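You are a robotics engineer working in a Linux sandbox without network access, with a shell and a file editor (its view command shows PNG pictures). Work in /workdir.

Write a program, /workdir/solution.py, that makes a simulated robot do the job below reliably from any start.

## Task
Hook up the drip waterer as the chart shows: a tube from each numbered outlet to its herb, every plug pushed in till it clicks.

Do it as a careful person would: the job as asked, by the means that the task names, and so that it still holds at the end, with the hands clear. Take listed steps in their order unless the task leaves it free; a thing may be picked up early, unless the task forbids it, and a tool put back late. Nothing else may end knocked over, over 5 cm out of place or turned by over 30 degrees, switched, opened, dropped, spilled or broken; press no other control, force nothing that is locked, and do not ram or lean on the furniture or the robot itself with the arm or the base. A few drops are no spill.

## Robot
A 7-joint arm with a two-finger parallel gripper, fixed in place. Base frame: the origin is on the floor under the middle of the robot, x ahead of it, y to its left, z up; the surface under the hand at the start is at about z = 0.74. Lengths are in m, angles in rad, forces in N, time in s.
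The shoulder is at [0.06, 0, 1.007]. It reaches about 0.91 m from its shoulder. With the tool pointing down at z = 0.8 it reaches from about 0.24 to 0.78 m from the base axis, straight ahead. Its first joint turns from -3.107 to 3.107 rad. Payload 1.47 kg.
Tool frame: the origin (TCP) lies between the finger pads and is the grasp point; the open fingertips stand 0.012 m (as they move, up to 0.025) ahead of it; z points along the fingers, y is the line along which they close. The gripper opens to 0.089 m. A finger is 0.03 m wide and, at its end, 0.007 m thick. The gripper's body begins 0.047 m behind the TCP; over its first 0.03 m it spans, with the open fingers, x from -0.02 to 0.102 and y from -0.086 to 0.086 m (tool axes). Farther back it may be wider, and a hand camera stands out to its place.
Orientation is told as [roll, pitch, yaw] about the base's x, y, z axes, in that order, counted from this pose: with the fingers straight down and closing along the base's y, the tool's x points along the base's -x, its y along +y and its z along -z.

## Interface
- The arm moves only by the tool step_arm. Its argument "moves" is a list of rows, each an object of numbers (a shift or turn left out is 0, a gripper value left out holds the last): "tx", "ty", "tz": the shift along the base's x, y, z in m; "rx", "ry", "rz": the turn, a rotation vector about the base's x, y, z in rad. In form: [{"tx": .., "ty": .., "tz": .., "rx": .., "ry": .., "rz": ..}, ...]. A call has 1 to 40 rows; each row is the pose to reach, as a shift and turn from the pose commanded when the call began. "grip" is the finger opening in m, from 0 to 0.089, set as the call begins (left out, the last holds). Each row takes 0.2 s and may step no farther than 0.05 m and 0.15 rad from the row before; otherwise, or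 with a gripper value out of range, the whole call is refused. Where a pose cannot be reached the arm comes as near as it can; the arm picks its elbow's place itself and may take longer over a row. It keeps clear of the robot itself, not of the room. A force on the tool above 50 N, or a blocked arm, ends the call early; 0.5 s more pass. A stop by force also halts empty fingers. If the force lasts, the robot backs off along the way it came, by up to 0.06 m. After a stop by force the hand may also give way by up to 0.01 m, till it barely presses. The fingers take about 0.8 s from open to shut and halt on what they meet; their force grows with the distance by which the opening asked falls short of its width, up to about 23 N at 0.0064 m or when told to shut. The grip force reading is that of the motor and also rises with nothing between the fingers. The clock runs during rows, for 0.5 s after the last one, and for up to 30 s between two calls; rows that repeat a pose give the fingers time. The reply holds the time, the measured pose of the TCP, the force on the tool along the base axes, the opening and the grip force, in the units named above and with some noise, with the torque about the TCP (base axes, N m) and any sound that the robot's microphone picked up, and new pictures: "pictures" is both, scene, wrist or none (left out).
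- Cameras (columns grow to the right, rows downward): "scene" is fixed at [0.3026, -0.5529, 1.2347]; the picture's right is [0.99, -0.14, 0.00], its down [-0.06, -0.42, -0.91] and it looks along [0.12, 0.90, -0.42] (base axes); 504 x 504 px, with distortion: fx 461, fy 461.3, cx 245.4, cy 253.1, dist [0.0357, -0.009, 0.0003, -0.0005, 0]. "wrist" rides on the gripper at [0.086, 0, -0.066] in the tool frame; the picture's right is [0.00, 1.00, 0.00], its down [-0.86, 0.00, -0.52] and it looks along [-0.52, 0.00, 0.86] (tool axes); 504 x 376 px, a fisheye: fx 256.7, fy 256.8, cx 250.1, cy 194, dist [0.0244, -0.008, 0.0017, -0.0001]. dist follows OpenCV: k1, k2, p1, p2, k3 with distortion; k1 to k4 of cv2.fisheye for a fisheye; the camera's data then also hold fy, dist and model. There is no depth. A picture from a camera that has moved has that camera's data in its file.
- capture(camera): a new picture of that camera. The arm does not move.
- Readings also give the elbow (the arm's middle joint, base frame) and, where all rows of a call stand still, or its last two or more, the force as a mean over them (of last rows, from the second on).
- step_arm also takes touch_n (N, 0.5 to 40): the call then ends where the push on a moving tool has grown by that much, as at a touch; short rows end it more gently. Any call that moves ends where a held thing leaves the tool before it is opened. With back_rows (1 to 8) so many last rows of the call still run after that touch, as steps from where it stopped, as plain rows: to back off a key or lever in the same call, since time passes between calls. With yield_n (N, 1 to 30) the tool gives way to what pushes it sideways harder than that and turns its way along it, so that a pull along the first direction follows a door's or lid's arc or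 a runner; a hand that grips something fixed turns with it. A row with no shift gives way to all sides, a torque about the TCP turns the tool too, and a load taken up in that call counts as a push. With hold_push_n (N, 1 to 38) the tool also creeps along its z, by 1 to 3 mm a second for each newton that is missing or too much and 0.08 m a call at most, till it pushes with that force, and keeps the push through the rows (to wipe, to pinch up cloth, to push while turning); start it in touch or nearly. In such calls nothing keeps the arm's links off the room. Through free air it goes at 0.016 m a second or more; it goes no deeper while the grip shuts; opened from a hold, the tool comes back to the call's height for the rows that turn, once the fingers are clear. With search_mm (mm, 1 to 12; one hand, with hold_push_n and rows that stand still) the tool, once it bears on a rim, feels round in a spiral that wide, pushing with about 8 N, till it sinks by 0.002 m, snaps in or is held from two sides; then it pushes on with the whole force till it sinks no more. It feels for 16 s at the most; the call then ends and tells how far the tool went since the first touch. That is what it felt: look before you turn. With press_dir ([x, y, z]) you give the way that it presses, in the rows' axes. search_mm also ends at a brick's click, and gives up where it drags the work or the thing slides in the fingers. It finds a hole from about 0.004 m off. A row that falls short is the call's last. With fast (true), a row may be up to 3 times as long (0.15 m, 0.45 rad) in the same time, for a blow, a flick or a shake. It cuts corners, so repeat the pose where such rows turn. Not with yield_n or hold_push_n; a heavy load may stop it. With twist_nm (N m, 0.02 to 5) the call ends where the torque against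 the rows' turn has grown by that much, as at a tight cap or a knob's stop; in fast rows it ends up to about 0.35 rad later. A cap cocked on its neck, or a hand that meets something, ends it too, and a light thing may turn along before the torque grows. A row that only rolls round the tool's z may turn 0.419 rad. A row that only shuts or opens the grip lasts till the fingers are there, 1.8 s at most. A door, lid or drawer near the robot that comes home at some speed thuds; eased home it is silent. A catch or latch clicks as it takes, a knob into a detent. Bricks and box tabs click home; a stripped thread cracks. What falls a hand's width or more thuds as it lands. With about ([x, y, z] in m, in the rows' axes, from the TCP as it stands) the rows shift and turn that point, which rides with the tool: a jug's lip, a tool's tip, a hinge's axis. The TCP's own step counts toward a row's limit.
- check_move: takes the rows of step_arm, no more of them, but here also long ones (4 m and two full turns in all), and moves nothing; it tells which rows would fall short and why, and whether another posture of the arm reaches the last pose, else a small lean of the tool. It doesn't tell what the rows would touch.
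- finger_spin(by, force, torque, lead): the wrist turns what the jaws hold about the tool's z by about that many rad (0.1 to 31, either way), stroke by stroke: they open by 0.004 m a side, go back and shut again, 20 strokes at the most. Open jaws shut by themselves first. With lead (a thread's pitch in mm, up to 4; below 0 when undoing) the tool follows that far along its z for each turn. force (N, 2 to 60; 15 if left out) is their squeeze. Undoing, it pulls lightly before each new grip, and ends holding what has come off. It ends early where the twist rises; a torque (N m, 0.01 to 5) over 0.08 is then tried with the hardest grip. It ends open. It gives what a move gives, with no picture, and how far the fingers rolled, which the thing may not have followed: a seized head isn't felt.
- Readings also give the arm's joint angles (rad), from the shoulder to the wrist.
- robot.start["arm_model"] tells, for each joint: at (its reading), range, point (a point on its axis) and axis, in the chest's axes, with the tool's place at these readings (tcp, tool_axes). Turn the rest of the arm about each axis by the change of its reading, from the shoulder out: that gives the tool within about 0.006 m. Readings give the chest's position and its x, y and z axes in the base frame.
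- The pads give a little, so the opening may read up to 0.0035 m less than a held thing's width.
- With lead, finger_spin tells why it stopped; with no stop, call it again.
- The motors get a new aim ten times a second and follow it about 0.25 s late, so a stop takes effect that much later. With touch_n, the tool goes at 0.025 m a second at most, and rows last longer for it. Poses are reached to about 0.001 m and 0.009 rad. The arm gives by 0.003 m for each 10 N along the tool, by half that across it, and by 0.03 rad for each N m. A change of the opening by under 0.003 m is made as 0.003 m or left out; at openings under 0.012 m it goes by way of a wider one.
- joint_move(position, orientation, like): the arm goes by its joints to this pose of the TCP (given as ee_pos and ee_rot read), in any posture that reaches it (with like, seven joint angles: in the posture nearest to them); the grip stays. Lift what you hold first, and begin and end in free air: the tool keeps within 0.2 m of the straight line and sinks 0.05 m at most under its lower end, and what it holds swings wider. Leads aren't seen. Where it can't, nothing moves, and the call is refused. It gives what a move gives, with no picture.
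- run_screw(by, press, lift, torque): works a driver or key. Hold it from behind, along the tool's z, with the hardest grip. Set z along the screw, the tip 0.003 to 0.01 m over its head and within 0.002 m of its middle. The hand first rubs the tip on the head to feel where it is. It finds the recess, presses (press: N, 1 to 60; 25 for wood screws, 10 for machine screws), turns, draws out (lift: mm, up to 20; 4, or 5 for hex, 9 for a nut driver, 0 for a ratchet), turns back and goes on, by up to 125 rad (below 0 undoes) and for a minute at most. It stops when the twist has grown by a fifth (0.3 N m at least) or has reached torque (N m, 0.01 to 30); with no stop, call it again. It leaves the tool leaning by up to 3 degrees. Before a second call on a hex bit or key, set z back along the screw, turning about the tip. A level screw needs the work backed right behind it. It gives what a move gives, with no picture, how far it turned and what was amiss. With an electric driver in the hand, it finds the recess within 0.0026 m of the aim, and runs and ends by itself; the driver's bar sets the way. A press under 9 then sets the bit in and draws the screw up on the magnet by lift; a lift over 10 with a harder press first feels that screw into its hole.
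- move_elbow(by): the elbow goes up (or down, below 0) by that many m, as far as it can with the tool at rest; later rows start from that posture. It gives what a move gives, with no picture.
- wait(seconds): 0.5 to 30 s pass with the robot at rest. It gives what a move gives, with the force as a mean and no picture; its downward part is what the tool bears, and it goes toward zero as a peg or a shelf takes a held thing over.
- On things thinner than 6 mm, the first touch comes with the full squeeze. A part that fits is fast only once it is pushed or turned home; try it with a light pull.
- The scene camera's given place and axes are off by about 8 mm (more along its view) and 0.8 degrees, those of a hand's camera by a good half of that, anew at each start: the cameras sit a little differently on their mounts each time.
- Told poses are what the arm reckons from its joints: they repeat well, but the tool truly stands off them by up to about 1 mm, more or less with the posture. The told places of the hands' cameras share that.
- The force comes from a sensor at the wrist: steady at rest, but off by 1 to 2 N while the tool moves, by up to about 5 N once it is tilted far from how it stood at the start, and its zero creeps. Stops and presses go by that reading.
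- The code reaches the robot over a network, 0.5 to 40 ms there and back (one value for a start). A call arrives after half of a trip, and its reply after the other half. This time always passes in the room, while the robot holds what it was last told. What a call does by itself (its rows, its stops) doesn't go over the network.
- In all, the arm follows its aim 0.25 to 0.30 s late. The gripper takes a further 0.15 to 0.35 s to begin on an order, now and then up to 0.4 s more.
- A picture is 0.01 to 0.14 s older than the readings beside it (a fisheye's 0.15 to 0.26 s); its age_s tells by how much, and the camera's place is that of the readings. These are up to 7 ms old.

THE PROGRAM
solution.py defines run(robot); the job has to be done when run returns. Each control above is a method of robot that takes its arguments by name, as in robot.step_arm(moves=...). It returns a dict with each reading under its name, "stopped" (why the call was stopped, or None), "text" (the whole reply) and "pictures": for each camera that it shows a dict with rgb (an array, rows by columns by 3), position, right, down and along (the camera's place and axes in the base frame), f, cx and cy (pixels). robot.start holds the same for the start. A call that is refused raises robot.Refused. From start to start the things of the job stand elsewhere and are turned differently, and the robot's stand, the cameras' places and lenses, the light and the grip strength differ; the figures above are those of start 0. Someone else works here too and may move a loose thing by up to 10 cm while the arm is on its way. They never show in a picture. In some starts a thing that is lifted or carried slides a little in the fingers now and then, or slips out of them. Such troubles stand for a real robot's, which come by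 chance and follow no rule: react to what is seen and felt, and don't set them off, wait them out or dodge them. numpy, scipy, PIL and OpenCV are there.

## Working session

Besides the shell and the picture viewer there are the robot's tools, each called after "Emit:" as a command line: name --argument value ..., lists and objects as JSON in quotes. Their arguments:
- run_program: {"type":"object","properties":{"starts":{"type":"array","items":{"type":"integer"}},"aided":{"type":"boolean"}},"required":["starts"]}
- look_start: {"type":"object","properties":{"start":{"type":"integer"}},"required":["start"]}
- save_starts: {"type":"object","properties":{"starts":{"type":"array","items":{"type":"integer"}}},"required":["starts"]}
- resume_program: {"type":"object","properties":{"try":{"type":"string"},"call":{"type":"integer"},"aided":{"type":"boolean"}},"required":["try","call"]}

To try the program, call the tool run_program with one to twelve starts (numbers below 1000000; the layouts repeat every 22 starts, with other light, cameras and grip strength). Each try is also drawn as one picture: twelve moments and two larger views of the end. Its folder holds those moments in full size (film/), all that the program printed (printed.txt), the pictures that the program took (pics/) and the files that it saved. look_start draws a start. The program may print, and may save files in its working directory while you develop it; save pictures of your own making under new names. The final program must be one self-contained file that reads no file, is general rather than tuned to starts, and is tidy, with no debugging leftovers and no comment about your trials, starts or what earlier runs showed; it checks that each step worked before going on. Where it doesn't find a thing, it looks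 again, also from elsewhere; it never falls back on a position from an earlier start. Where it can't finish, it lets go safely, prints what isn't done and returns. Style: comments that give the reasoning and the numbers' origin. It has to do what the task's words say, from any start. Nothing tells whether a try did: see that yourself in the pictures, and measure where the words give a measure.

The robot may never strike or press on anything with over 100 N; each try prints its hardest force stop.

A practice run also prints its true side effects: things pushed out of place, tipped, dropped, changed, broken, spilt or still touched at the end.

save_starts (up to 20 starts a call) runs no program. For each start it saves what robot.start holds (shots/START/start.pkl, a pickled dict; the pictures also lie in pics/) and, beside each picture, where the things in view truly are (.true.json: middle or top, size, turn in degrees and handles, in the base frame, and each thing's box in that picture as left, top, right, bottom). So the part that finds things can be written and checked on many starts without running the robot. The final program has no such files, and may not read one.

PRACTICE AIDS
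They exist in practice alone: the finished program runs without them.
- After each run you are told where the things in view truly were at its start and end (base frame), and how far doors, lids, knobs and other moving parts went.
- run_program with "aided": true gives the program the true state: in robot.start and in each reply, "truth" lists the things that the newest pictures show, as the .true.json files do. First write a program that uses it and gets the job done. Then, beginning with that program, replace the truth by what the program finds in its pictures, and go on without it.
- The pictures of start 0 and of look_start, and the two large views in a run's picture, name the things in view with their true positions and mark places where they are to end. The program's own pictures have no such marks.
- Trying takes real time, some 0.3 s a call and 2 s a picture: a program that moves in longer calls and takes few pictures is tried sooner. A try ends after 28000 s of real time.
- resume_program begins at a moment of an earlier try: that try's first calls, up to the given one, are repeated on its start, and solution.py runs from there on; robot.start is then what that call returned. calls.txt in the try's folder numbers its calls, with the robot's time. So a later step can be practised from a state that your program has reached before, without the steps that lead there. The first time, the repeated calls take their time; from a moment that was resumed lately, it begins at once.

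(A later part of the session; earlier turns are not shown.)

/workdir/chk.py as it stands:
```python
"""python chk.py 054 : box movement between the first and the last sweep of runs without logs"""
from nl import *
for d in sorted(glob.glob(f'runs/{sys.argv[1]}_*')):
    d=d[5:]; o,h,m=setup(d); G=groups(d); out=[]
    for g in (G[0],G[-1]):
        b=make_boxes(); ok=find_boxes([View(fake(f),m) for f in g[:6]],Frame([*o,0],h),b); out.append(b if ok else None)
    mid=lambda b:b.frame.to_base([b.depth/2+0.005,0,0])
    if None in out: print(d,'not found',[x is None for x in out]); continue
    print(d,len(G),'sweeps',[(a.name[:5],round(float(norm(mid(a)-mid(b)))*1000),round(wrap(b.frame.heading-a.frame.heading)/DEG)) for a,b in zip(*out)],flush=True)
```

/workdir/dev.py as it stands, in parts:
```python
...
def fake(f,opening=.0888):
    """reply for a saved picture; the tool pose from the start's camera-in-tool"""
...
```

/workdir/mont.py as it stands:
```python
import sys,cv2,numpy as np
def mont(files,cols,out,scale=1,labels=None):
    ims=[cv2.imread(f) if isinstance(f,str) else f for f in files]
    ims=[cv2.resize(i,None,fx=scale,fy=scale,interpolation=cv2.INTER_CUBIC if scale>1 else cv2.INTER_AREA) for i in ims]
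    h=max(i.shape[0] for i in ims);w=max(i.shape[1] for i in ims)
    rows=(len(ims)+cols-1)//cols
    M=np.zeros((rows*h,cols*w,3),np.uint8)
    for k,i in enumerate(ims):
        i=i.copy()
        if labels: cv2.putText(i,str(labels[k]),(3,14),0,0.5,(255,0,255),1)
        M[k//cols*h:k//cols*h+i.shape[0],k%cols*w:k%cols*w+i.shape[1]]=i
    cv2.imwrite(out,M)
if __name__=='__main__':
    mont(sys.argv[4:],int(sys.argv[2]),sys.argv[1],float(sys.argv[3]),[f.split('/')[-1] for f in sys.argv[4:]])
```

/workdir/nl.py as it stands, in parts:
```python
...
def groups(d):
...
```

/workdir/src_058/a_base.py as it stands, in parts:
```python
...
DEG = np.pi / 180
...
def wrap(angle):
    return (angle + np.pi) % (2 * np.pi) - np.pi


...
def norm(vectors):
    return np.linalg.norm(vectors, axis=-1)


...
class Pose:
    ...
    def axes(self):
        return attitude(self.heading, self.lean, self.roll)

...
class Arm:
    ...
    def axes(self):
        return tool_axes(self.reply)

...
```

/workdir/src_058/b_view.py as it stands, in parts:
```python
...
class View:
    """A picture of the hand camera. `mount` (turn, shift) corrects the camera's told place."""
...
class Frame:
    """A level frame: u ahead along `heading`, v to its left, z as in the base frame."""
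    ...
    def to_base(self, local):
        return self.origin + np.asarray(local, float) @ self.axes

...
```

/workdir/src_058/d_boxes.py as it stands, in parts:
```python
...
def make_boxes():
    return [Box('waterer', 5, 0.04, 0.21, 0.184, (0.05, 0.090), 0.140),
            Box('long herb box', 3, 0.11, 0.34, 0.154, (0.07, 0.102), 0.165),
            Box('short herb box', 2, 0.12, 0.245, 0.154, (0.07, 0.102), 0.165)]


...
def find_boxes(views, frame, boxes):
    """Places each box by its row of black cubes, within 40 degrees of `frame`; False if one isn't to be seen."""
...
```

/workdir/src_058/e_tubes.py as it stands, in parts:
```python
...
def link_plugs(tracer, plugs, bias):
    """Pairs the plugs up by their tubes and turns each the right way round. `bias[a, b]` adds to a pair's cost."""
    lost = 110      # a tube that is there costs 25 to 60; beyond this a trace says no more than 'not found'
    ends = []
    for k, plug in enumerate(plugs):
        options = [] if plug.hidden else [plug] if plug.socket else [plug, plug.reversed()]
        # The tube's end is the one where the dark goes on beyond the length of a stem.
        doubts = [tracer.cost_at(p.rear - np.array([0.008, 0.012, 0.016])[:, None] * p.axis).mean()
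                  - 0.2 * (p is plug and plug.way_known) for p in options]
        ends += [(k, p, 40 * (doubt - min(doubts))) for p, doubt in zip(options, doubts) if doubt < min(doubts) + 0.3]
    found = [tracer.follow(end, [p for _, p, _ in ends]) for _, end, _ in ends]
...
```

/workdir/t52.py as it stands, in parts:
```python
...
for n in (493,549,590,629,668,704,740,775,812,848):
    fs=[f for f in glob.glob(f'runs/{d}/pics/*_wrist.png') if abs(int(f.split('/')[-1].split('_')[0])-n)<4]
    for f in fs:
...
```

Emit:
run_program --starts '[121,122,123,124,125,126,127,128,129,130]'

```text
start 121: the program ran to its end; ended at 1438 s after 473 calls; force stops 0; side effects: none; picture: runs/058_start121/film.png
truly, at the start (base frame, m): drip tube middle [0.39, 0.233, 0.743]; tube plug middle [0.386, 0.532, 0.747], turned 0.0 degrees; tube plug middle [0.393, -0.065, 0.747], turned -179.0 degrees; drip tube middle [0.427, 0.225, 0.744]; tube plug middle [0.434, 0.522, 0.747], turned 178.0 degrees; tube plug middle [0.46, -0.07, 0.748], turned 0.0 degrees; drip tube middle [0.465, 0.163, 0.743]; tube plug middle [0.473, 0.461, 0.747], turned -2.0 degrees; tube plug middle [0.432, -0.133, 0.747], turned 168.0 degrees; drip tube middle [0.518, 0.236, 0.743]; tube plug middle [0.516, 0.535, 0.747], turned 0.0 degrees; tube plug middle [0.52, -0.062, 0.747], turned -179.0 degrees; drip tube middle [0.568, 0.161, 0.743]; tube plug middle [0.579, 0.459, 0.747], turned -3.0 degrees; tube plug middle [0.556, -0.137, 0.747], turned 178.0 degrees; long herb box middle [0.701, -0.051, 0.826], turned -95.0 degrees
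truly, at the end (base frame, m): drip tube middle [0.454, 0.128, 0.771]; tube plug middle [0.586, 0.184, 0.802], turned 79.0 degrees; tube plug middle [0.62, 0.066, 0.802], turned -92.0 degrees; drip tube middle [0.461, 0.411, 0.77]; tube plug middle [0.627, 0.459, 0.802], turned -76.0 degrees; tube plug middle [0.591, 0.343, 0.802], turned -94.0 degrees; drip tube middle [0.483, 0.058, 0.768]; tube plug middle [0.587, 0.224, 0.801], turned -83.0 degrees; tube plug middle [0.604, -0.153, 0.802], turned -101.0 degrees; drip tube middle [0.473, 0.13, 0.767]; tube plug middle [0.59, 0.303, 0.801], turned -89.0 degrees; tube plug middle [0.612, -0.044, 0.801], turned -103.0 degrees; drip tube middle [0.483, 0.38, 0.768]; tube plug middle [0.605, 0.576, 0.802], turned 101.0 degrees; tube plug middle [0.588, 0.263, 0.802], turned 87.0 degrees; short herb box middle [0.703, 0.537, 0.826], turned -79.0 degrees
All five tubes are plugged in as the chart shows.

start 122: the program ran to its end; ended at 1521 s after 495 calls; force stops 0; side effects: none; picture: runs/058_start122/film.png
truly, at the start (base frame, m): drip tube middle [0.342, 0.259, 0.743]; tube plug middle [0.349, 0.557, 0.747], turned -2.0 degrees; tube plug middle [0.335, -0.04, 0.747], turned 179.0 degrees; drip tube middle [0.445, 0.315, 0.743]; tube plug middle [0.484, 0.61, 0.747], turned -5.0 degrees; tube plug middle [0.403, 0.02, 0.747], turned 178.0 degrees; drip tube middle [0.517, 0.088, 0.745]; tube plug middle [0.474, 0.383, 0.747], turned 7.0 degrees; tube plug middle [0.547, -0.209, 0.747], turned -175.0 degrees; drip tube middle [0.442, 0.294, 0.747]; tube plug middle [0.4, 0.589, 0.747], turned 8.0 degrees; tube plug middle [0.451, -0.004, 0.747], turned 178.0 degrees; drip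 tube middle [0.518, 0.271, 0.743]; tube plug middle [0.525, 0.569, 0.747], turned -2.0 degrees; tube plug middle [0.487, -0.024, 0.747], turned -16.0 degrees; long herb box middle [0.67, -0.057, 0.826], turned -103.0 degrees
truly, at the end (base frame, m): drip tube middle [0.44, 0.141, 0.772]; tube plug middle [0.572, 0.188, 0.802], turned 28.0 degrees; tube plug middle [0.607, 0.07, 0.801], turned -111.0 degrees; drip tube middle [0.474, 0.086, 0.777]; tube plug middle [0.575, 0.228, 0.801], turned -91.0 degrees; tube plug middle [0.559, -0.144, 0.802], turned -112.0 degrees; drip tube middle [0.442, 0.387, 0.766]; tube plug middle [0.546, 0.569, 0.802], turned 86.0 degrees; tube plug middle [0.577, 0.268, 0.803], turned 31.0 degrees; drip tube middle [0.467, 0.335, 0.777]; tube plug middle [0.552, 0.45, 0.802], turned 87.0 degrees; tube plug middle [0.583, 0.347, 0.802], turned 85.0 degrees; drip tube middle [0.456, 0.149, 0.763]; tube plug middle [0.579, 0.308, 0.801], turned -85.0 degrees; tube plug middle [0.583, -0.037, 0.801], turned -114.0 degrees; short herb box middle [0.638, 0.516, 0.826], turned -87.0 degrees
All five tubes are plugged in as the chart shows.

start 123: the program ran to its end; ended at 1277 s after 404 calls; force stops 0; side effects: none; picture: runs/058_start123/film.png
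truly, at the start (base frame, m): drip tube middle [0.349, 0.117, 0.743]; tube plug middle [0.363, 0.415, 0.747], turned -3.0 degrees; tube plug middle [0.335, -0.181, 0.747], turned 178.0 degrees; drip tube middle [0.483, 0.164, 0.743]; tube plug middle [0.494, 0.462, 0.747], turned 1.0 degrees; tube plug middle [0.461, -0.134, 0.747], turned 175.0 degrees; drip tube middle [0.399, 0.195, 0.744]; tube plug middle [0.444, 0.49, 0.748], turned -35.0 degrees; tube plug middle [0.364, -0.102, 0.747], turned 172.0 degrees; drip tube middle [0.44, 0.344, 0.743]; tube plug middle [0.421, 0.642, 0.747], turned 3.0 degrees; tube plug middle [0.454, 0.046, 0.747], turned -176.0 degrees; drip tube middle [0.466, 0.262, 0.745]; tube plug middle [0.449, 0.559, 0.747], turned 6.0 degrees; tube plug middle [0.516, -0.03, 0.748], turned -154.0 degrees
truly, at the end (base frame, m): drip tube middle [0.44, 0.17, 0.771]; tube plug middle [0.579, 0.232, 0.802], turned -17.0 degrees; tube plug middle [0.6, 0.105, 0.802], turned -90.0 degrees; drip tube middle [0.463, 0.164, 0.766]; tube plug middle [0.577, 0.352, 0.802], turned -87.0 degrees; tube plug middle [0.597, -0.005, 0.802], turned -100.0 degrees; drip tube middle [0.417, 0.442, 0.77]; tube plug middle [0.558, 0.507, 0.802], turned 67.0 degrees; tube plug middle [0.576, 0.391, 0.802], turned -95.0 degrees; drip tube middle [0.451, 0.422, 0.769]; tube plug middle [0.541, 0.625, 0.802], turned 98.0 degrees; tube plug middle [0.577, 0.311, 0.803], turned 89.0 degrees; drip tube middle [0.474, 0.096, 0.767]; tube plug middle [0.579, 0.272, 0.801], turned -87.0 degrees; tube plug middle [0.592, -0.114, 0.802], turned -98.0 degrees; short herb box middle [0.637, 0.581, 0.826], turned -82.0 degrees
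All five tubes are plugged in as the chart shows.

start 124: the program ran to its end; ended at 1338 s after 409 calls; force stops 0; side effects: none; picture: runs/058_start124/film.png
truly, at the start (base frame, m): drip tube middle [0.354, 0.122, 0.746]; tube plug middle [0.467, 0.389, 0.747], turned -38.0 degrees; tube plug middle [0.335, -0.17, 0.747], turned -175.0 degrees; drip tube middle [0.313, 0.209, 0.746]; tube plug middle [0.298, 0.501, 0.747], turned 7.0 degrees; tube plug middle [0.227, -0.062, 0.73], turned 151.0 degrees; drip tube middle [0.363, 0.24, 0.743]; tube plug middle [0.364, 0.539, 0.747], turned 0.0 degrees; tube plug middle [0.363, -0.058, 0.747], turned -180.0 degrees; drip tube middle [0.501, 0.31, 0.746]; tube plug middle [0.438, 0.6, 0.747], turned -167.0 degrees; tube plug middle [0.521, 0.016, 0.747], turned -5.0 degrees; drip tube middle [0.524, 0.139, 0.745]; tube plug middle [0.512, 0.436, 0.747], turned -175.0 degrees; tube plug middle [0.495, -0.155, 0.748], turned -35.0 degrees; drip waterer middle [0.62, 0.259, 0.816], turned -88.0 degrees
truly, at the end (base frame, m): drip tube middle [0.433, 0.05, 0.775]; tube plug middle [0.518, 0.215, 0.801], turned -82.0 degrees; tube plug middle [0.562, -0.164, 0.802], turned -95.0 degrees; drip tube middle [0.43, 0.058, 0.781]; tube plug middle [0.52, 0.175, 0.802], turned -89.0 degrees; tube plug middle [0.554, 0.055, 0.802], turned -87.0 degrees; drip tube middle [0.414, 0.326, 0.772]; tube plug middle [0.548, 0.453, 0.801], turned 86.0 degrees; tube plug middle [0.514, 0.334, 0.802], turned -76.0 degrees; drip tube middle [0.429, 0.359, 0.77]; tube plug middle [0.522, 0.57, 0.802], turned 103.0 degrees; tube plug middle [0.516, 0.255, 0.803], turned 91.0 degrees; drip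 tube middle [0.412, 0.115, 0.764]; tube plug middle [0.515, 0.295, 0.801], turned 97.0 degrees; tube plug middle [0.558, -0.055, 0.801], turned 83.0 degrees; short herb box middle [0.621, 0.533, 0.826], turned -78.0 degrees
All five tubes are plugged in as the chart shows.

start 125: the program ran to its end; ended at 1303 s after 401 calls; force stops 0; side effects: none; picture: runs/058_start125/film.png
truly, at the start (base frame, m): drip tube middle [0.295, 0.403, 0.743]; tube plug middle [0.294, 0.701, 0.747], turned 0.0 degrees; tube plug middle [0.297, 0.104, 0.747], turned -179.0 degrees; drip tube middle [0.443, 0.475, 0.745]; tube plug middle [0.401, 0.771, 0.748], turned 9.0 degrees; tube plug middle [0.507, 0.186, 0.748], turned -117.0 degrees; drip tube middle [0.373, 0.291, 0.743]; tube plug middle [0.387, 0.589, 0.747], turned -3.0 degrees; tube plug middle [0.359, -0.007, 0.747], turned 178.0 degrees; drip tube middle [0.43, 0.246, 0.743]; tube plug middle [0.422, 0.544, 0.748], turned 2.0 degrees; tube plug middle [0.438, -0.053, 0.747], turned -178.0 degrees; drip tube middle [0.475, 0.304, 0.743]; tube plug middle [0.462, 0.602, 0.747], turned 3.0 degrees; tube plug middle [0.487, 0.006, 0.747], turned -177.0 degrees; drip waterer middle [0.612, 0.412, 0.816], turned -91.0 degrees
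truly, at the end (base frame, m): drip tube middle [0.378, 0.279, 0.771]; tube plug middle [0.507, 0.335, 0.802], turned 79.0 degrees; tube plug middle [0.546, 0.219, 0.802], turned -98.0 degrees; drip tube middle [0.394, 0.285, 0.766]; tube plug middle [0.51, 0.455, 0.801], turned -86.0 degrees; tube plug middle [0.535, 0.109, 0.801], turned -106.0 degrees; drip tube middle [0.4, 0.481, 0.773]; tube plug middle [0.525, 0.608, 0.802], turned 96.0 degrees; tube plug middle [0.511, 0.494, 0.802], turned -96.0 degrees; drip tube middle [0.403, 0.214, 0.77]; tube plug middle [0.508, 0.375, 0.801], turned -88.0 degrees; tube plug middle [0.523, 0.001, 0.802], turned -102.0 degrees; drip tube middle [0.39, 0.531, 0.77]; tube plug middle [0.508, 0.726, 0.802], turned 97.0 degrees; tube plug middle [0.508, 0.414, 0.802], turned 84.0 degrees; short herb box middle [0.604, 0.683, 0.826], turned -82.0 degrees
All five tubes are plugged in as the chart shows.

start 126: the program ran to its end; ended at 1931 s after 644 calls; force stops 0; side effects: none; picture: runs/058_start126/film.png
truly, at the start (base frame, m): drip tube middle [0.23, -0.267, 0.743]; tube plug middle [0.521, -0.201, 0.747], turned -79.0 degrees; tube plug middle [-0.061, -0.328, 0.747], turned 99.0 degrees; drip tube middle [0.451, -0.249, 0.745]; tube plug middle [0.747, -0.285, 0.747], turned 85.0 degrees; tube plug middle [0.171, -0.16, 0.747], turned -120.0 degrees; drip tube middle [0.339, -0.289, 0.745]; tube plug middle [0.631, -0.35, 0.747], turned 73.0 degrees; tube plug middle [0.044, -0.244, 0.747], turned -99.0 degrees; drip tube middle [0.412, -0.383, 0.743]; tube plug middle [0.711, -0.377, 0.747], turned -91.0 degrees; tube plug middle [0.114, -0.388, 0.747], turned -93.0 degrees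; drip tube middle [0.27, -0.386, 0.745]; tube plug middle [0.566, -0.423, 0.747], turned 79.0 degrees; tube plug middle [-0.027, -0.373, 0.747], turned -91.0 degrees; long herb box middle [0.037, -0.509, 0.826], turned 175.0 degrees
truly, at the end (base frame, m): drip tube middle [0.436, -0.277, 0.769]; tube plug middle [0.55, -0.418, 0.802], turned -14.0 degrees; tube plug middle [0.424, -0.381, 0.802], turned -150.0 degrees; drip tube middle [0.203, -0.264, 0.774]; tube plug middle [0.266, -0.399, 0.802], turned 11.0 degrees; tube plug middle [0.154, -0.429, 0.801], turned -12.0 degrees; drip tube middle [0.16, -0.301, 0.779]; tube plug middle [0.306, -0.395, 0.801], turned -166.0 degrees; drip tube middle [0.485, -0.287, 0.767]; tube plug middle [0.67, -0.418, 0.802], turned -1.0 degrees; tube plug middle [0.345, -0.39, 0.803], turned -3.0 degrees; drip tube middle [0.209, -0.273, 0.765]; tube plug middle [0.385, -0.385, 0.801], turned -170.0 degrees; tube plug middle [0.045, -0.419, 0.801], turned 168.0 degrees; short herb box middle [0.613, -0.507, 0.826], turned -180.0 degrees; drip waterer middle [0.358, -0.494, 0.816], turned -173.0 degrees
All five tubes are plugged in as the chart shows.

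start 127: the program ran to its end; ended at 1672 s after 576 calls; force stops 0; side effects: none; picture: runs/058_start127/film.png
truly, at the start (base frame, m): drip tube middle [0.268, -0.261, 0.745]; tube plug middle [0.557, -0.189, 0.747], turned -79.0 degrees; tube plug middle [-0.022, -0.331, 0.747], turned 105.0 degrees; drip tube middle [0.486, -0.332, 0.746]; tube plug middle [0.784, -0.336, 0.747], turned -90.0 degrees; tube plug middle [0.19, -0.352, 0.748], turned 112.0 degrees; drip tube middle [0.347, -0.244, 0.743]; tube plug middle [0.643, -0.271, 0.747], turned -91.0 degrees; tube plug middle [0.05, -0.241, 0.747], turned 96.0 degrees; drip tube middle [0.386, -0.374, 0.745]; tube plug middle [0.682, -0.398, 0.747], turned -86.0 degrees; tube plug middle [0.093, -0.322, 0.747], turned 83.0 degrees; drip tube middle [0.475, -0.341, 0.743]; tube plug middle [0.767, -0.284, 0.747], turned -83.0 degrees; tube plug middle [0.184, -0.404, 0.747], turned -82.0 degrees
truly, at the end (base frame, m): drip tube middle [0.539, -0.276, 0.769]; tube plug middle [0.589, -0.438, 0.802], turned -10.0 degrees; tube plug middle [0.47, -0.41, 0.801], turned 175.0 degrees; drip tube middle [0.508, -0.319, 0.768]; tube plug middle [0.708, -0.435, 0.802], turned 2.0 degrees; tube plug middle [0.39, -0.416, 0.803], turned 3.0 degrees; drip tube middle [0.252, -0.285, 0.771]; tube plug middle [0.312, -0.424, 0.802], turned -153.0 degrees; tube plug middle [0.196, -0.447, 0.802], turned 178.0 degrees; drip tube middle [0.259, -0.312, 0.766]; tube plug middle [0.431, -0.414, 0.802], turned -161.0 degrees; tube plug middle [0.086, -0.442, 0.802], turned 3.0 degrees; drip tube middle [0.187, -0.34, 0.777]; tube plug middle [0.351, -0.42, 0.801], turned -165.0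 degrees; tube plug middle [-0.024, -0.438, 0.802], turned 171.0 degrees; short herb box middle [0.653, -0.525, 0.826], turned -178.0 degrees
All five tubes are plugged in as the chart shows.

start 128: the program ran to its end; ended at 1308 s after 405 calls; force stops 0; side effects: none; picture: runs/058_start128/film.png
truly, at the start (base frame, m): drip tube middle [0.295, 0.192, 0.743]; tube plug middle [0.296, 0.491, 0.747], turned -1.0 degrees; tube plug middle [0.293, -0.106, 0.747], turned -180.0 degrees; drip tube middle [0.354, 0.329, 0.743]; tube plug middle [0.346, 0.627, 0.747], turned 1.0 degrees; tube plug middle [0.362, 0.03, 0.747], turned -178.0 degrees; drip tube middle [0.453, 0.173, 0.747]; tube plug middle [0.535, 0.459, 0.747], turned 165.0 degrees; tube plug middle [0.422, -0.118, 0.747], turned 7.0 degrees; drip tube middle [0.463, 0.312, 0.743]; tube plug middle [0.437, 0.609, 0.747], turned 4.0 degrees; tube plug middle [0.479, 0.015, 0.747], turned 177.0 degrees; drip tube middle [0.437, 0.199, 0.745]; tube plug middle [0.506, 0.473, 0.748], turned -47.0 degrees; tube plug middle [0.475, -0.091, 0.747], turned -168.0 degrees
truly, at the end (base frame, m): drip tube middle [0.389, 0.181, 0.771]; tube plug middle [0.529, 0.231, 0.802], turned -60.0 degrees; tube plug middle [0.547, 0.114, 0.802], turned -98.0 degrees; drip tube middle [0.381, 0.455, 0.77]; tube plug middle [0.536, 0.514, 0.802], turned 90.0 degrees; tube plug middle [0.523, 0.39, 0.802], turned 177.0 degrees; drip tube middle [0.399, 0.18, 0.767]; tube plug middle [0.525, 0.35, 0.802], turned -85.0 degrees; tube plug middle [0.532, 0.005, 0.801], turned -105.0 degrees; drip tube middle [0.408, 0.438, 0.767]; tube plug middle [0.524, 0.633, 0.802], turned 96.0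 degrees; tube plug middle [0.526, 0.31, 0.802], turned 92.0 degrees; drip tube middle [0.412, 0.117, 0.77]; tube plug middle [0.528, 0.271, 0.801], turned -86.0 degrees; tube plug middle [0.516, -0.103, 0.802], turned -104.0 degrees; short herb box middle [0.618, 0.586, 0.826], turned -84.0 degrees
All five tubes are plugged in as the chart shows.

start 129: the program ran to its end; ended at 1483 s after 467 calls; force stops 0; side effects: none; picture: runs/058_start129/film.png
truly, at the start (base frame, m): drip tube middle [0.253, -0.198, 0.743]; tube plug middle [0.551, -0.205, 0.747], turned -92.0 degrees; tube plug middle [-0.046, -0.191, 0.747], turned 89.0 degrees; drip tube middle [0.353, -0.234, 0.743]; tube plug middle [0.651, -0.212, 0.747], turned -86.0 degrees; tube plug middle [0.055, -0.255, 0.747], turned 95.0 degrees; drip tube middle [0.205, -0.29, 0.743]; tube plug middle [0.503, -0.269, 0.747], turned -86.0 degrees; tube plug middle [-0.092, -0.312, 0.747], turned 95.0 degrees; drip tube middle [0.324, -0.308, 0.743]; tube plug middle [0.622, -0.3, 0.747], turned -89.0 degrees; tube plug middle [0.026, -0.317, 0.747], turned 92.0 degrees; drip tube middle [0.268, -0.348, 0.743]; tube plug middle [0.567, -0.343, 0.747], turned -89.0 degrees; tube plug middle [-0.03, -0.354, 0.747], turned 91.0 degrees; drip waterer middle [0.349, -0.537, 0.816], turned -180.0 degrees
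truly, at the end (base frame, m): drip tube middle [0.228, -0.286, 0.774]; tube plug middle [0.269, -0.434, 0.802], turned 3.0 degrees; tube plug middle [0.162, -0.439, 0.801], turned -16.0 degrees; drip tube middle [0.476, -0.295, 0.77]; tube plug middle [0.536, -0.455, 0.802], turned 11.0 degrees; tube plug middle [0.428, -0.432, 0.802], turned 97.0 degrees; drip tube middle [0.156, -0.302, 0.768]; tube plug middle [0.309, -0.433, 0.801], turned -174.0 degrees; tube plug middle [-0.054, -0.405, 0.802], turned 164.0 degrees; drip tube middle [0.23, -0.296, 0.767]; tube plug middle [0.389, -0.433, 0.802], turned -178.0 degrees; tube plug middle [0.054, -0.422, 0.801], turned 163.0 degrees; drip tube middle [0.45, -0.3, 0.766]; tube plug middle [0.645, -0.408, 0.801], turned 10.0 degrees; tube plug middle [0.348, -0.433, 0.802], turned -36.0 degrees; short herb box middle [0.628, -0.513, 0.826], turned -157.0 degrees
All five tubes are plugged in as the chart shows.

start 130: the program ran to its end; ended at 1477 s after 448 calls; force stops 0; side effects: none; picture: runs/058_start130/film.png
truly, at the start (base frame, m): drip tube middle [0.344, 0.207, 0.743]; tube plug middle [0.33, 0.505, 0.747], turned 2.0 degrees; tube plug middle [0.358, -0.091, 0.747], turned -177.0 degrees; drip tube middle [0.377, 0.308, 0.744]; tube plug middle [0.369, 0.606, 0.747], turned 2.0 degrees; tube plug middle [0.383, 0.009, 0.747], turned -179.0 degrees; drip tube middle [0.461, 0.402, 0.745]; tube plug middle [0.519, 0.694, 0.748], turned -23.0 degrees; tube plug middle [0.4, 0.11, 0.748], turned -173.0 degrees; drip tube middle [0.471, 0.23, 0.743]; tube plug middle [0.454, 0.528, 0.747], turned 2.0 degrees; tube plug middle [0.484, -0.068, 0.747], turned -178.0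 degrees; drip tube middle [0.471, 0.311, 0.748]; tube plug middle [0.454, 0.602, 0.748], turned 13.0 degrees; tube plug middle [0.381, 0.036, 0.758], turned 143.0 degrees; long herb box middle [0.647, 0.047, 0.826], turned -100.0 degrees
truly, at the end (base frame, m): drip tube middle [0.423, 0.241, 0.771]; tube plug middle [0.567, 0.277, 0.802], turned 66.0 degrees; tube plug middle [0.578, 0.17, 0.802], turned -100.0 degrees; drip tube middle [0.436, 0.499, 0.771]; tube plug middle [0.597, 0.536, 0.802], turned 92.0 degrees; tube plug middle [0.572, 0.436, 0.802], turned 94.0 degrees; drip tube middle [0.444, 0.252, 0.771]; tube plug middle [0.571, 0.397, 0.802], turned 87.0 degrees; tube plug middle [0.558, 0.062, 0.802], turned 75.0 degrees; drip tube middle [0.439, 0.168, 0.768]; tube plug middle [0.569, 0.317, 0.801], turned -83.0 degrees; tube plug middle [0.54, -0.046, 0.802], turned -106.0 degrees; drip tube middle [0.459, 0.468, 0.768]; tube plug middle [0.587, 0.655, 0.802], turned -82.0 degrees; tube plug middle [0.57, 0.356, 0.802], turned -88.0 degrees; short herb box middle [0.681, 0.606, 0.826], turned -85.0 degrees
All five tubes are plugged in as the chart shows.
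```

Emit:
save_starts --starts '[121,122,123,124,125,126,127,128,129,130]'

```text
shots/121: start.pkl, pics/000_scene.true.json, pics/000_wrist.true.json
shots/122: start.pkl, pics/000_scene.true.json, pics/000_wrist.true.json
shots/123: start.pkl, pics/000_scene.true.json, pics/000_wrist.true.json
shots/124: start.pkl, pics/000_scene.true.json, pics/000_wrist.true.json
shots/125: start.pkl, pics/000_scene.true.json, pics/000_wrist.true.json
shots/126: start.pkl, pics/000_scene.true.json, pics/000_wrist.true.json
shots/127: start.pkl, pics/000_scene.true.json, pics/000_wrist.true.json
shots/128: start.pkl, pics/000_scene.true.json, pics/000_wrist.true.json
shots/129: start.pkl, pics/000_scene.true.json, pics/000_wrist.true.json
shots/130: start.pkl, pics/000_scene.true.json, pics/000_wrist.true.json
```

```bash
cd /workdir; timeout 550 python chk.py 058; cmp solution.py final_058.py && cmp solution.py runs/058_start126/solution.py && echo same; cat runs/058_*/printed.txt | sort | uniq -c
```

```text
058_start121 15 sweeps [('water', 1, 0), ('long ', 1, 0), ('short', 3, -1)]
058_start122 13 sweeps [('water', 1, 0), ('long ', 0, 0), ('short', 1, 0)]
058_start123 12 sweeps [('water', 2, 0), ('long ', 1, 0), ('short', 5, 2)]
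same
     10 All five tubes are plugged in as the chart shows.Traceback (most recent call last):
  File "/workdir/chk.py", line 4, in <module>
    d=d[5:]; o,h,m=setup(d); G=groups(d); out=[]
                   ~~~~~^^^
  File "/workdir/nl.py", line 23, in setup
    for _ in range(2): b.mount=calibrate(V,find_plugs(Survey(V,b.row),b.inside_a_box),b.mount)
                                           ~~~~~~~~~~^^^^^^^^^^^^^^^^^^^^^^^^^^^^^^^^
  File "/tmp/core_754.py", line 541, in find_plugs
    if len(plugs) < most and not barred(guess.centre) and unexplained_orange(views, guess, taken) > 0.35:
                                 ~~~~~~^^^^^^^^^^^^^^
  File "/tmp/core_754.py", line 1362, in inside_a_box
    return min(box.distance(at_height(point, max(point[2], TABLE))) for box in self.boxes) < 0.004
           ~~~^^^^^^^^^^^^^^^^^^^^^^^^^^^^^^^^^^^^^^^^^^^^^^^^^^^^^^^^^^^^^^^^^^^^^^^^^^^^
  File "/tmp/core_754.py", line 1362, in <genexpr>
    return min(box.distance(at_height(point, max(point[2], TABLE))) for box in self.boxes) < 0.004
               ~~~~~~~~~~~~^^^^^^^^^^^^^^^^^^^^^^^^^^^^^^^^^^^^^^^^
  File "/tmp/core_754.py", line 658, in distance
    local, gaps = self.frame.to_local(points), []
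                  ^^^^^^^^^^^^^^^^^^^
AttributeError: 'NoneType' object has no attribute 'to_local'
```

View /workdir/runs/058_start126/film.png

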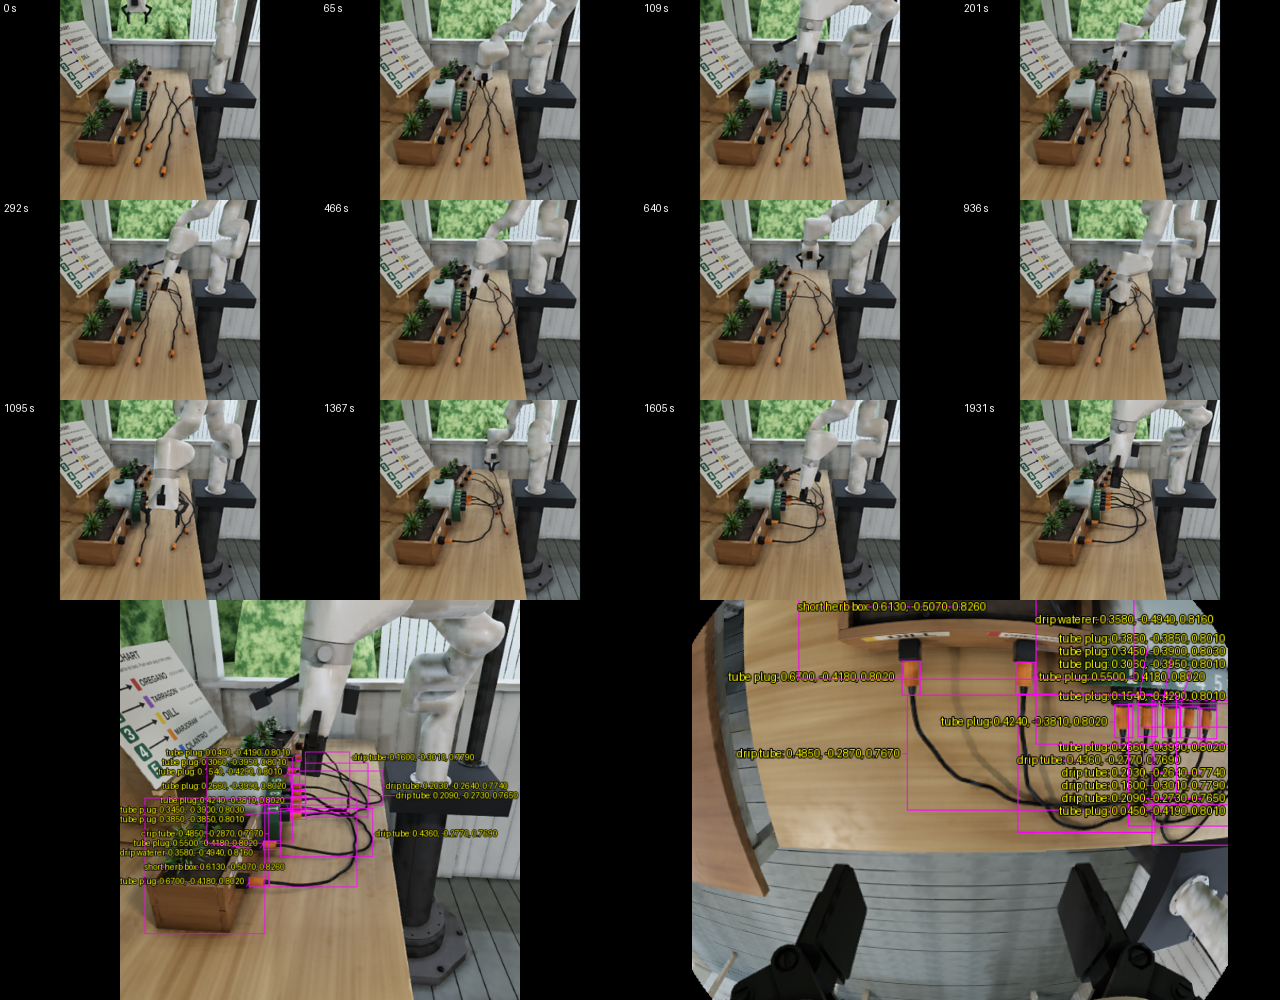

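```bash
cd /workdir; cat > chk2.py <<'E'
from nl import *
for s in sys.argv[2:]:
    d=f'{sys.argv[1]}_start{s}'; G=groups(d); out=[]
    V=[View(fake(f),np.zeros(6)) for f in G[-1][:6]]
    al=V[0].axes[:,0]; h=np.arctan2(al[1],al[0])+np.pi/2
    fr=Frame(np.mean([v.pos for v in V],0),h); fr=Frame(fr.to_base([0.07,0.025,0]),h)
    fs=sorted(glob.glob(f'runs/{d}/pics/*_wrist.png'),key=lambda f:int(f.split('/')[-1].split('_')[0]))
    first=G[0][:6]
    for g in (first,G[-1][:6]):
        b=make_boxes(); ok=find_boxes([View(fake(f),np.zeros(6)) for f in g],fr,b)
        if not ok and g is first:
            b=make_boxes(); ok=find_boxes([View(fake(f),np.zeros(6)) for f in fs[:fs.index(first[-1])+1]],fr,b)
        out.append(b if ok else None)
    mid=lambda b:b.frame.to_base([b.depth/2+0.005,0,0])
    if None in out: print(d,'not found',[x is None for x in out]); continue
    print(d,len(G),'sweeps; first at',first[0].split('/')[-1],[(a.name[:5],round(float(norm(mid(a)-mid(b)))*1000),round(wrap(b.frame.heading-a.frame.heading)/DEG)) for a,b in zip(*out)],flush=True)
    if s=='126': mont(G[-1][:6],3,'v/a.png',1)
E
timeout 550 python chk2.py 058 124 125 126 127 128 129 130
```

```text
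058_start124 not found [True, True]
058_start125 12 sweeps; first at 006_wrist.png [('water', 1, 0), ('long ', 0, 0), ('short', 2, -1)]
058_start126 20 sweeps; first at 005_wrist.png [('water', 6, 1), ('long ', 1, 0), ('short', 1, 0)]
058_start127 17 sweeps; first at 009_wrist.png [('water', 1, 0), ('long ', 1, 0), ('short', 2, -1)]
058_start128 13 sweeps; first at 006_wrist.png [('water', 1, 0), ('long ', 1, 0), ('short', 1, 0)]
058_start129 not found [True, True]
058_start130 13 sweeps; first at 009_wrist.png [('water', 1, 0), ('long ', 0, 0), ('short', 3, 0)]
```

View /workdir/v/a.png

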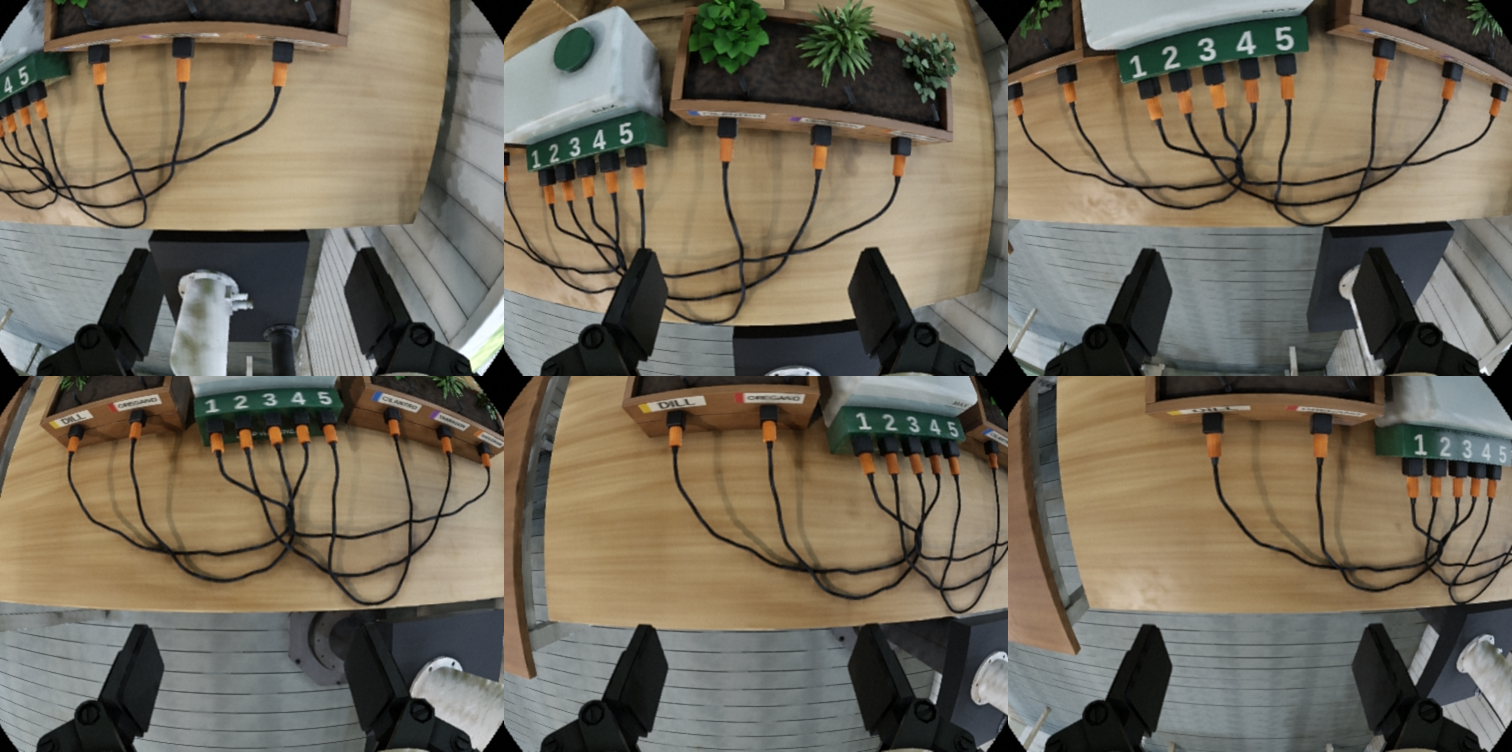

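```bash
cd /workdir; python - <<'E'
import glob,cv2
from mont import mont
ims=[];L=[]
for s in (124,129):
    f=sorted(glob.glob(f'runs/058_start{s}/film/*.png')); a,b=cv2.imread(f[0]),cv2.imread(f[-1])
    ims+=[a,b,cv2.absdiff(a,b)]; L+=[f'{s} start',f'{s} end','difference']
mont(ims,3,'v/a.png',1,L)
E
cmp solution.py final_058.py && echo final in place
```

```text
final in place
```

View /workdir/v/a.png

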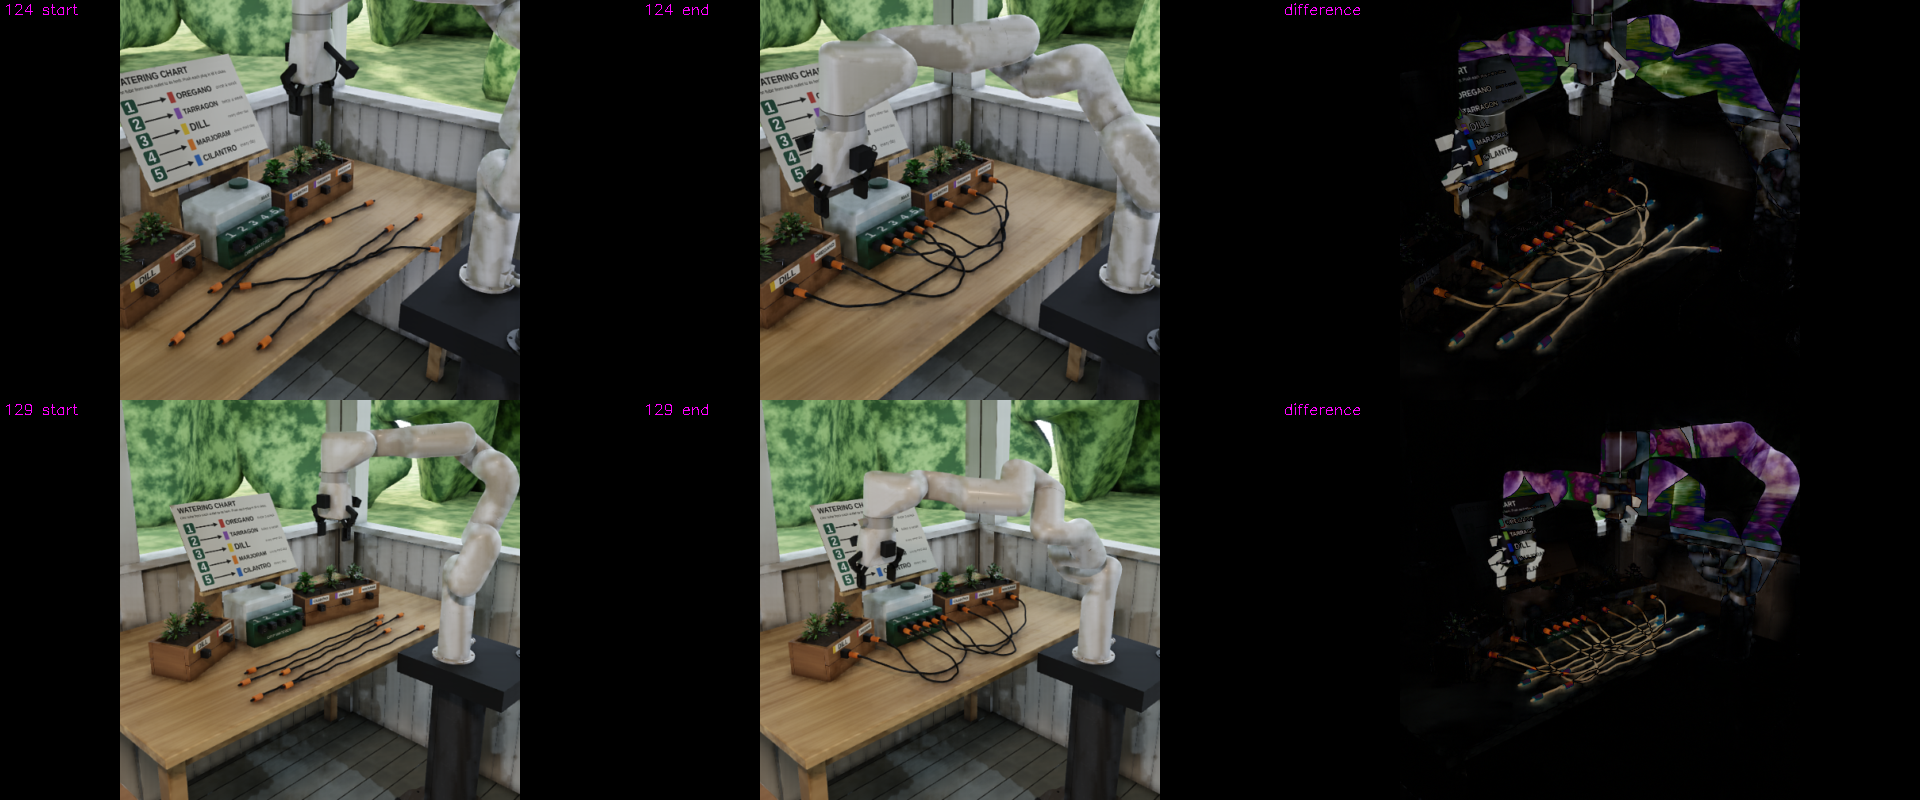

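```bash
cd /workdir && cmp solution.py final_058.py && echo "identical to tested build" && python3 -m py_compile solution.py && echo compiles && wc -l solution.py && grep -nE "open\(|pickle|truth|imwrite|imread|np\.load|np\.save" solution.py | head
```

```text
identical to tested build
compiles
2098 solution.py
```

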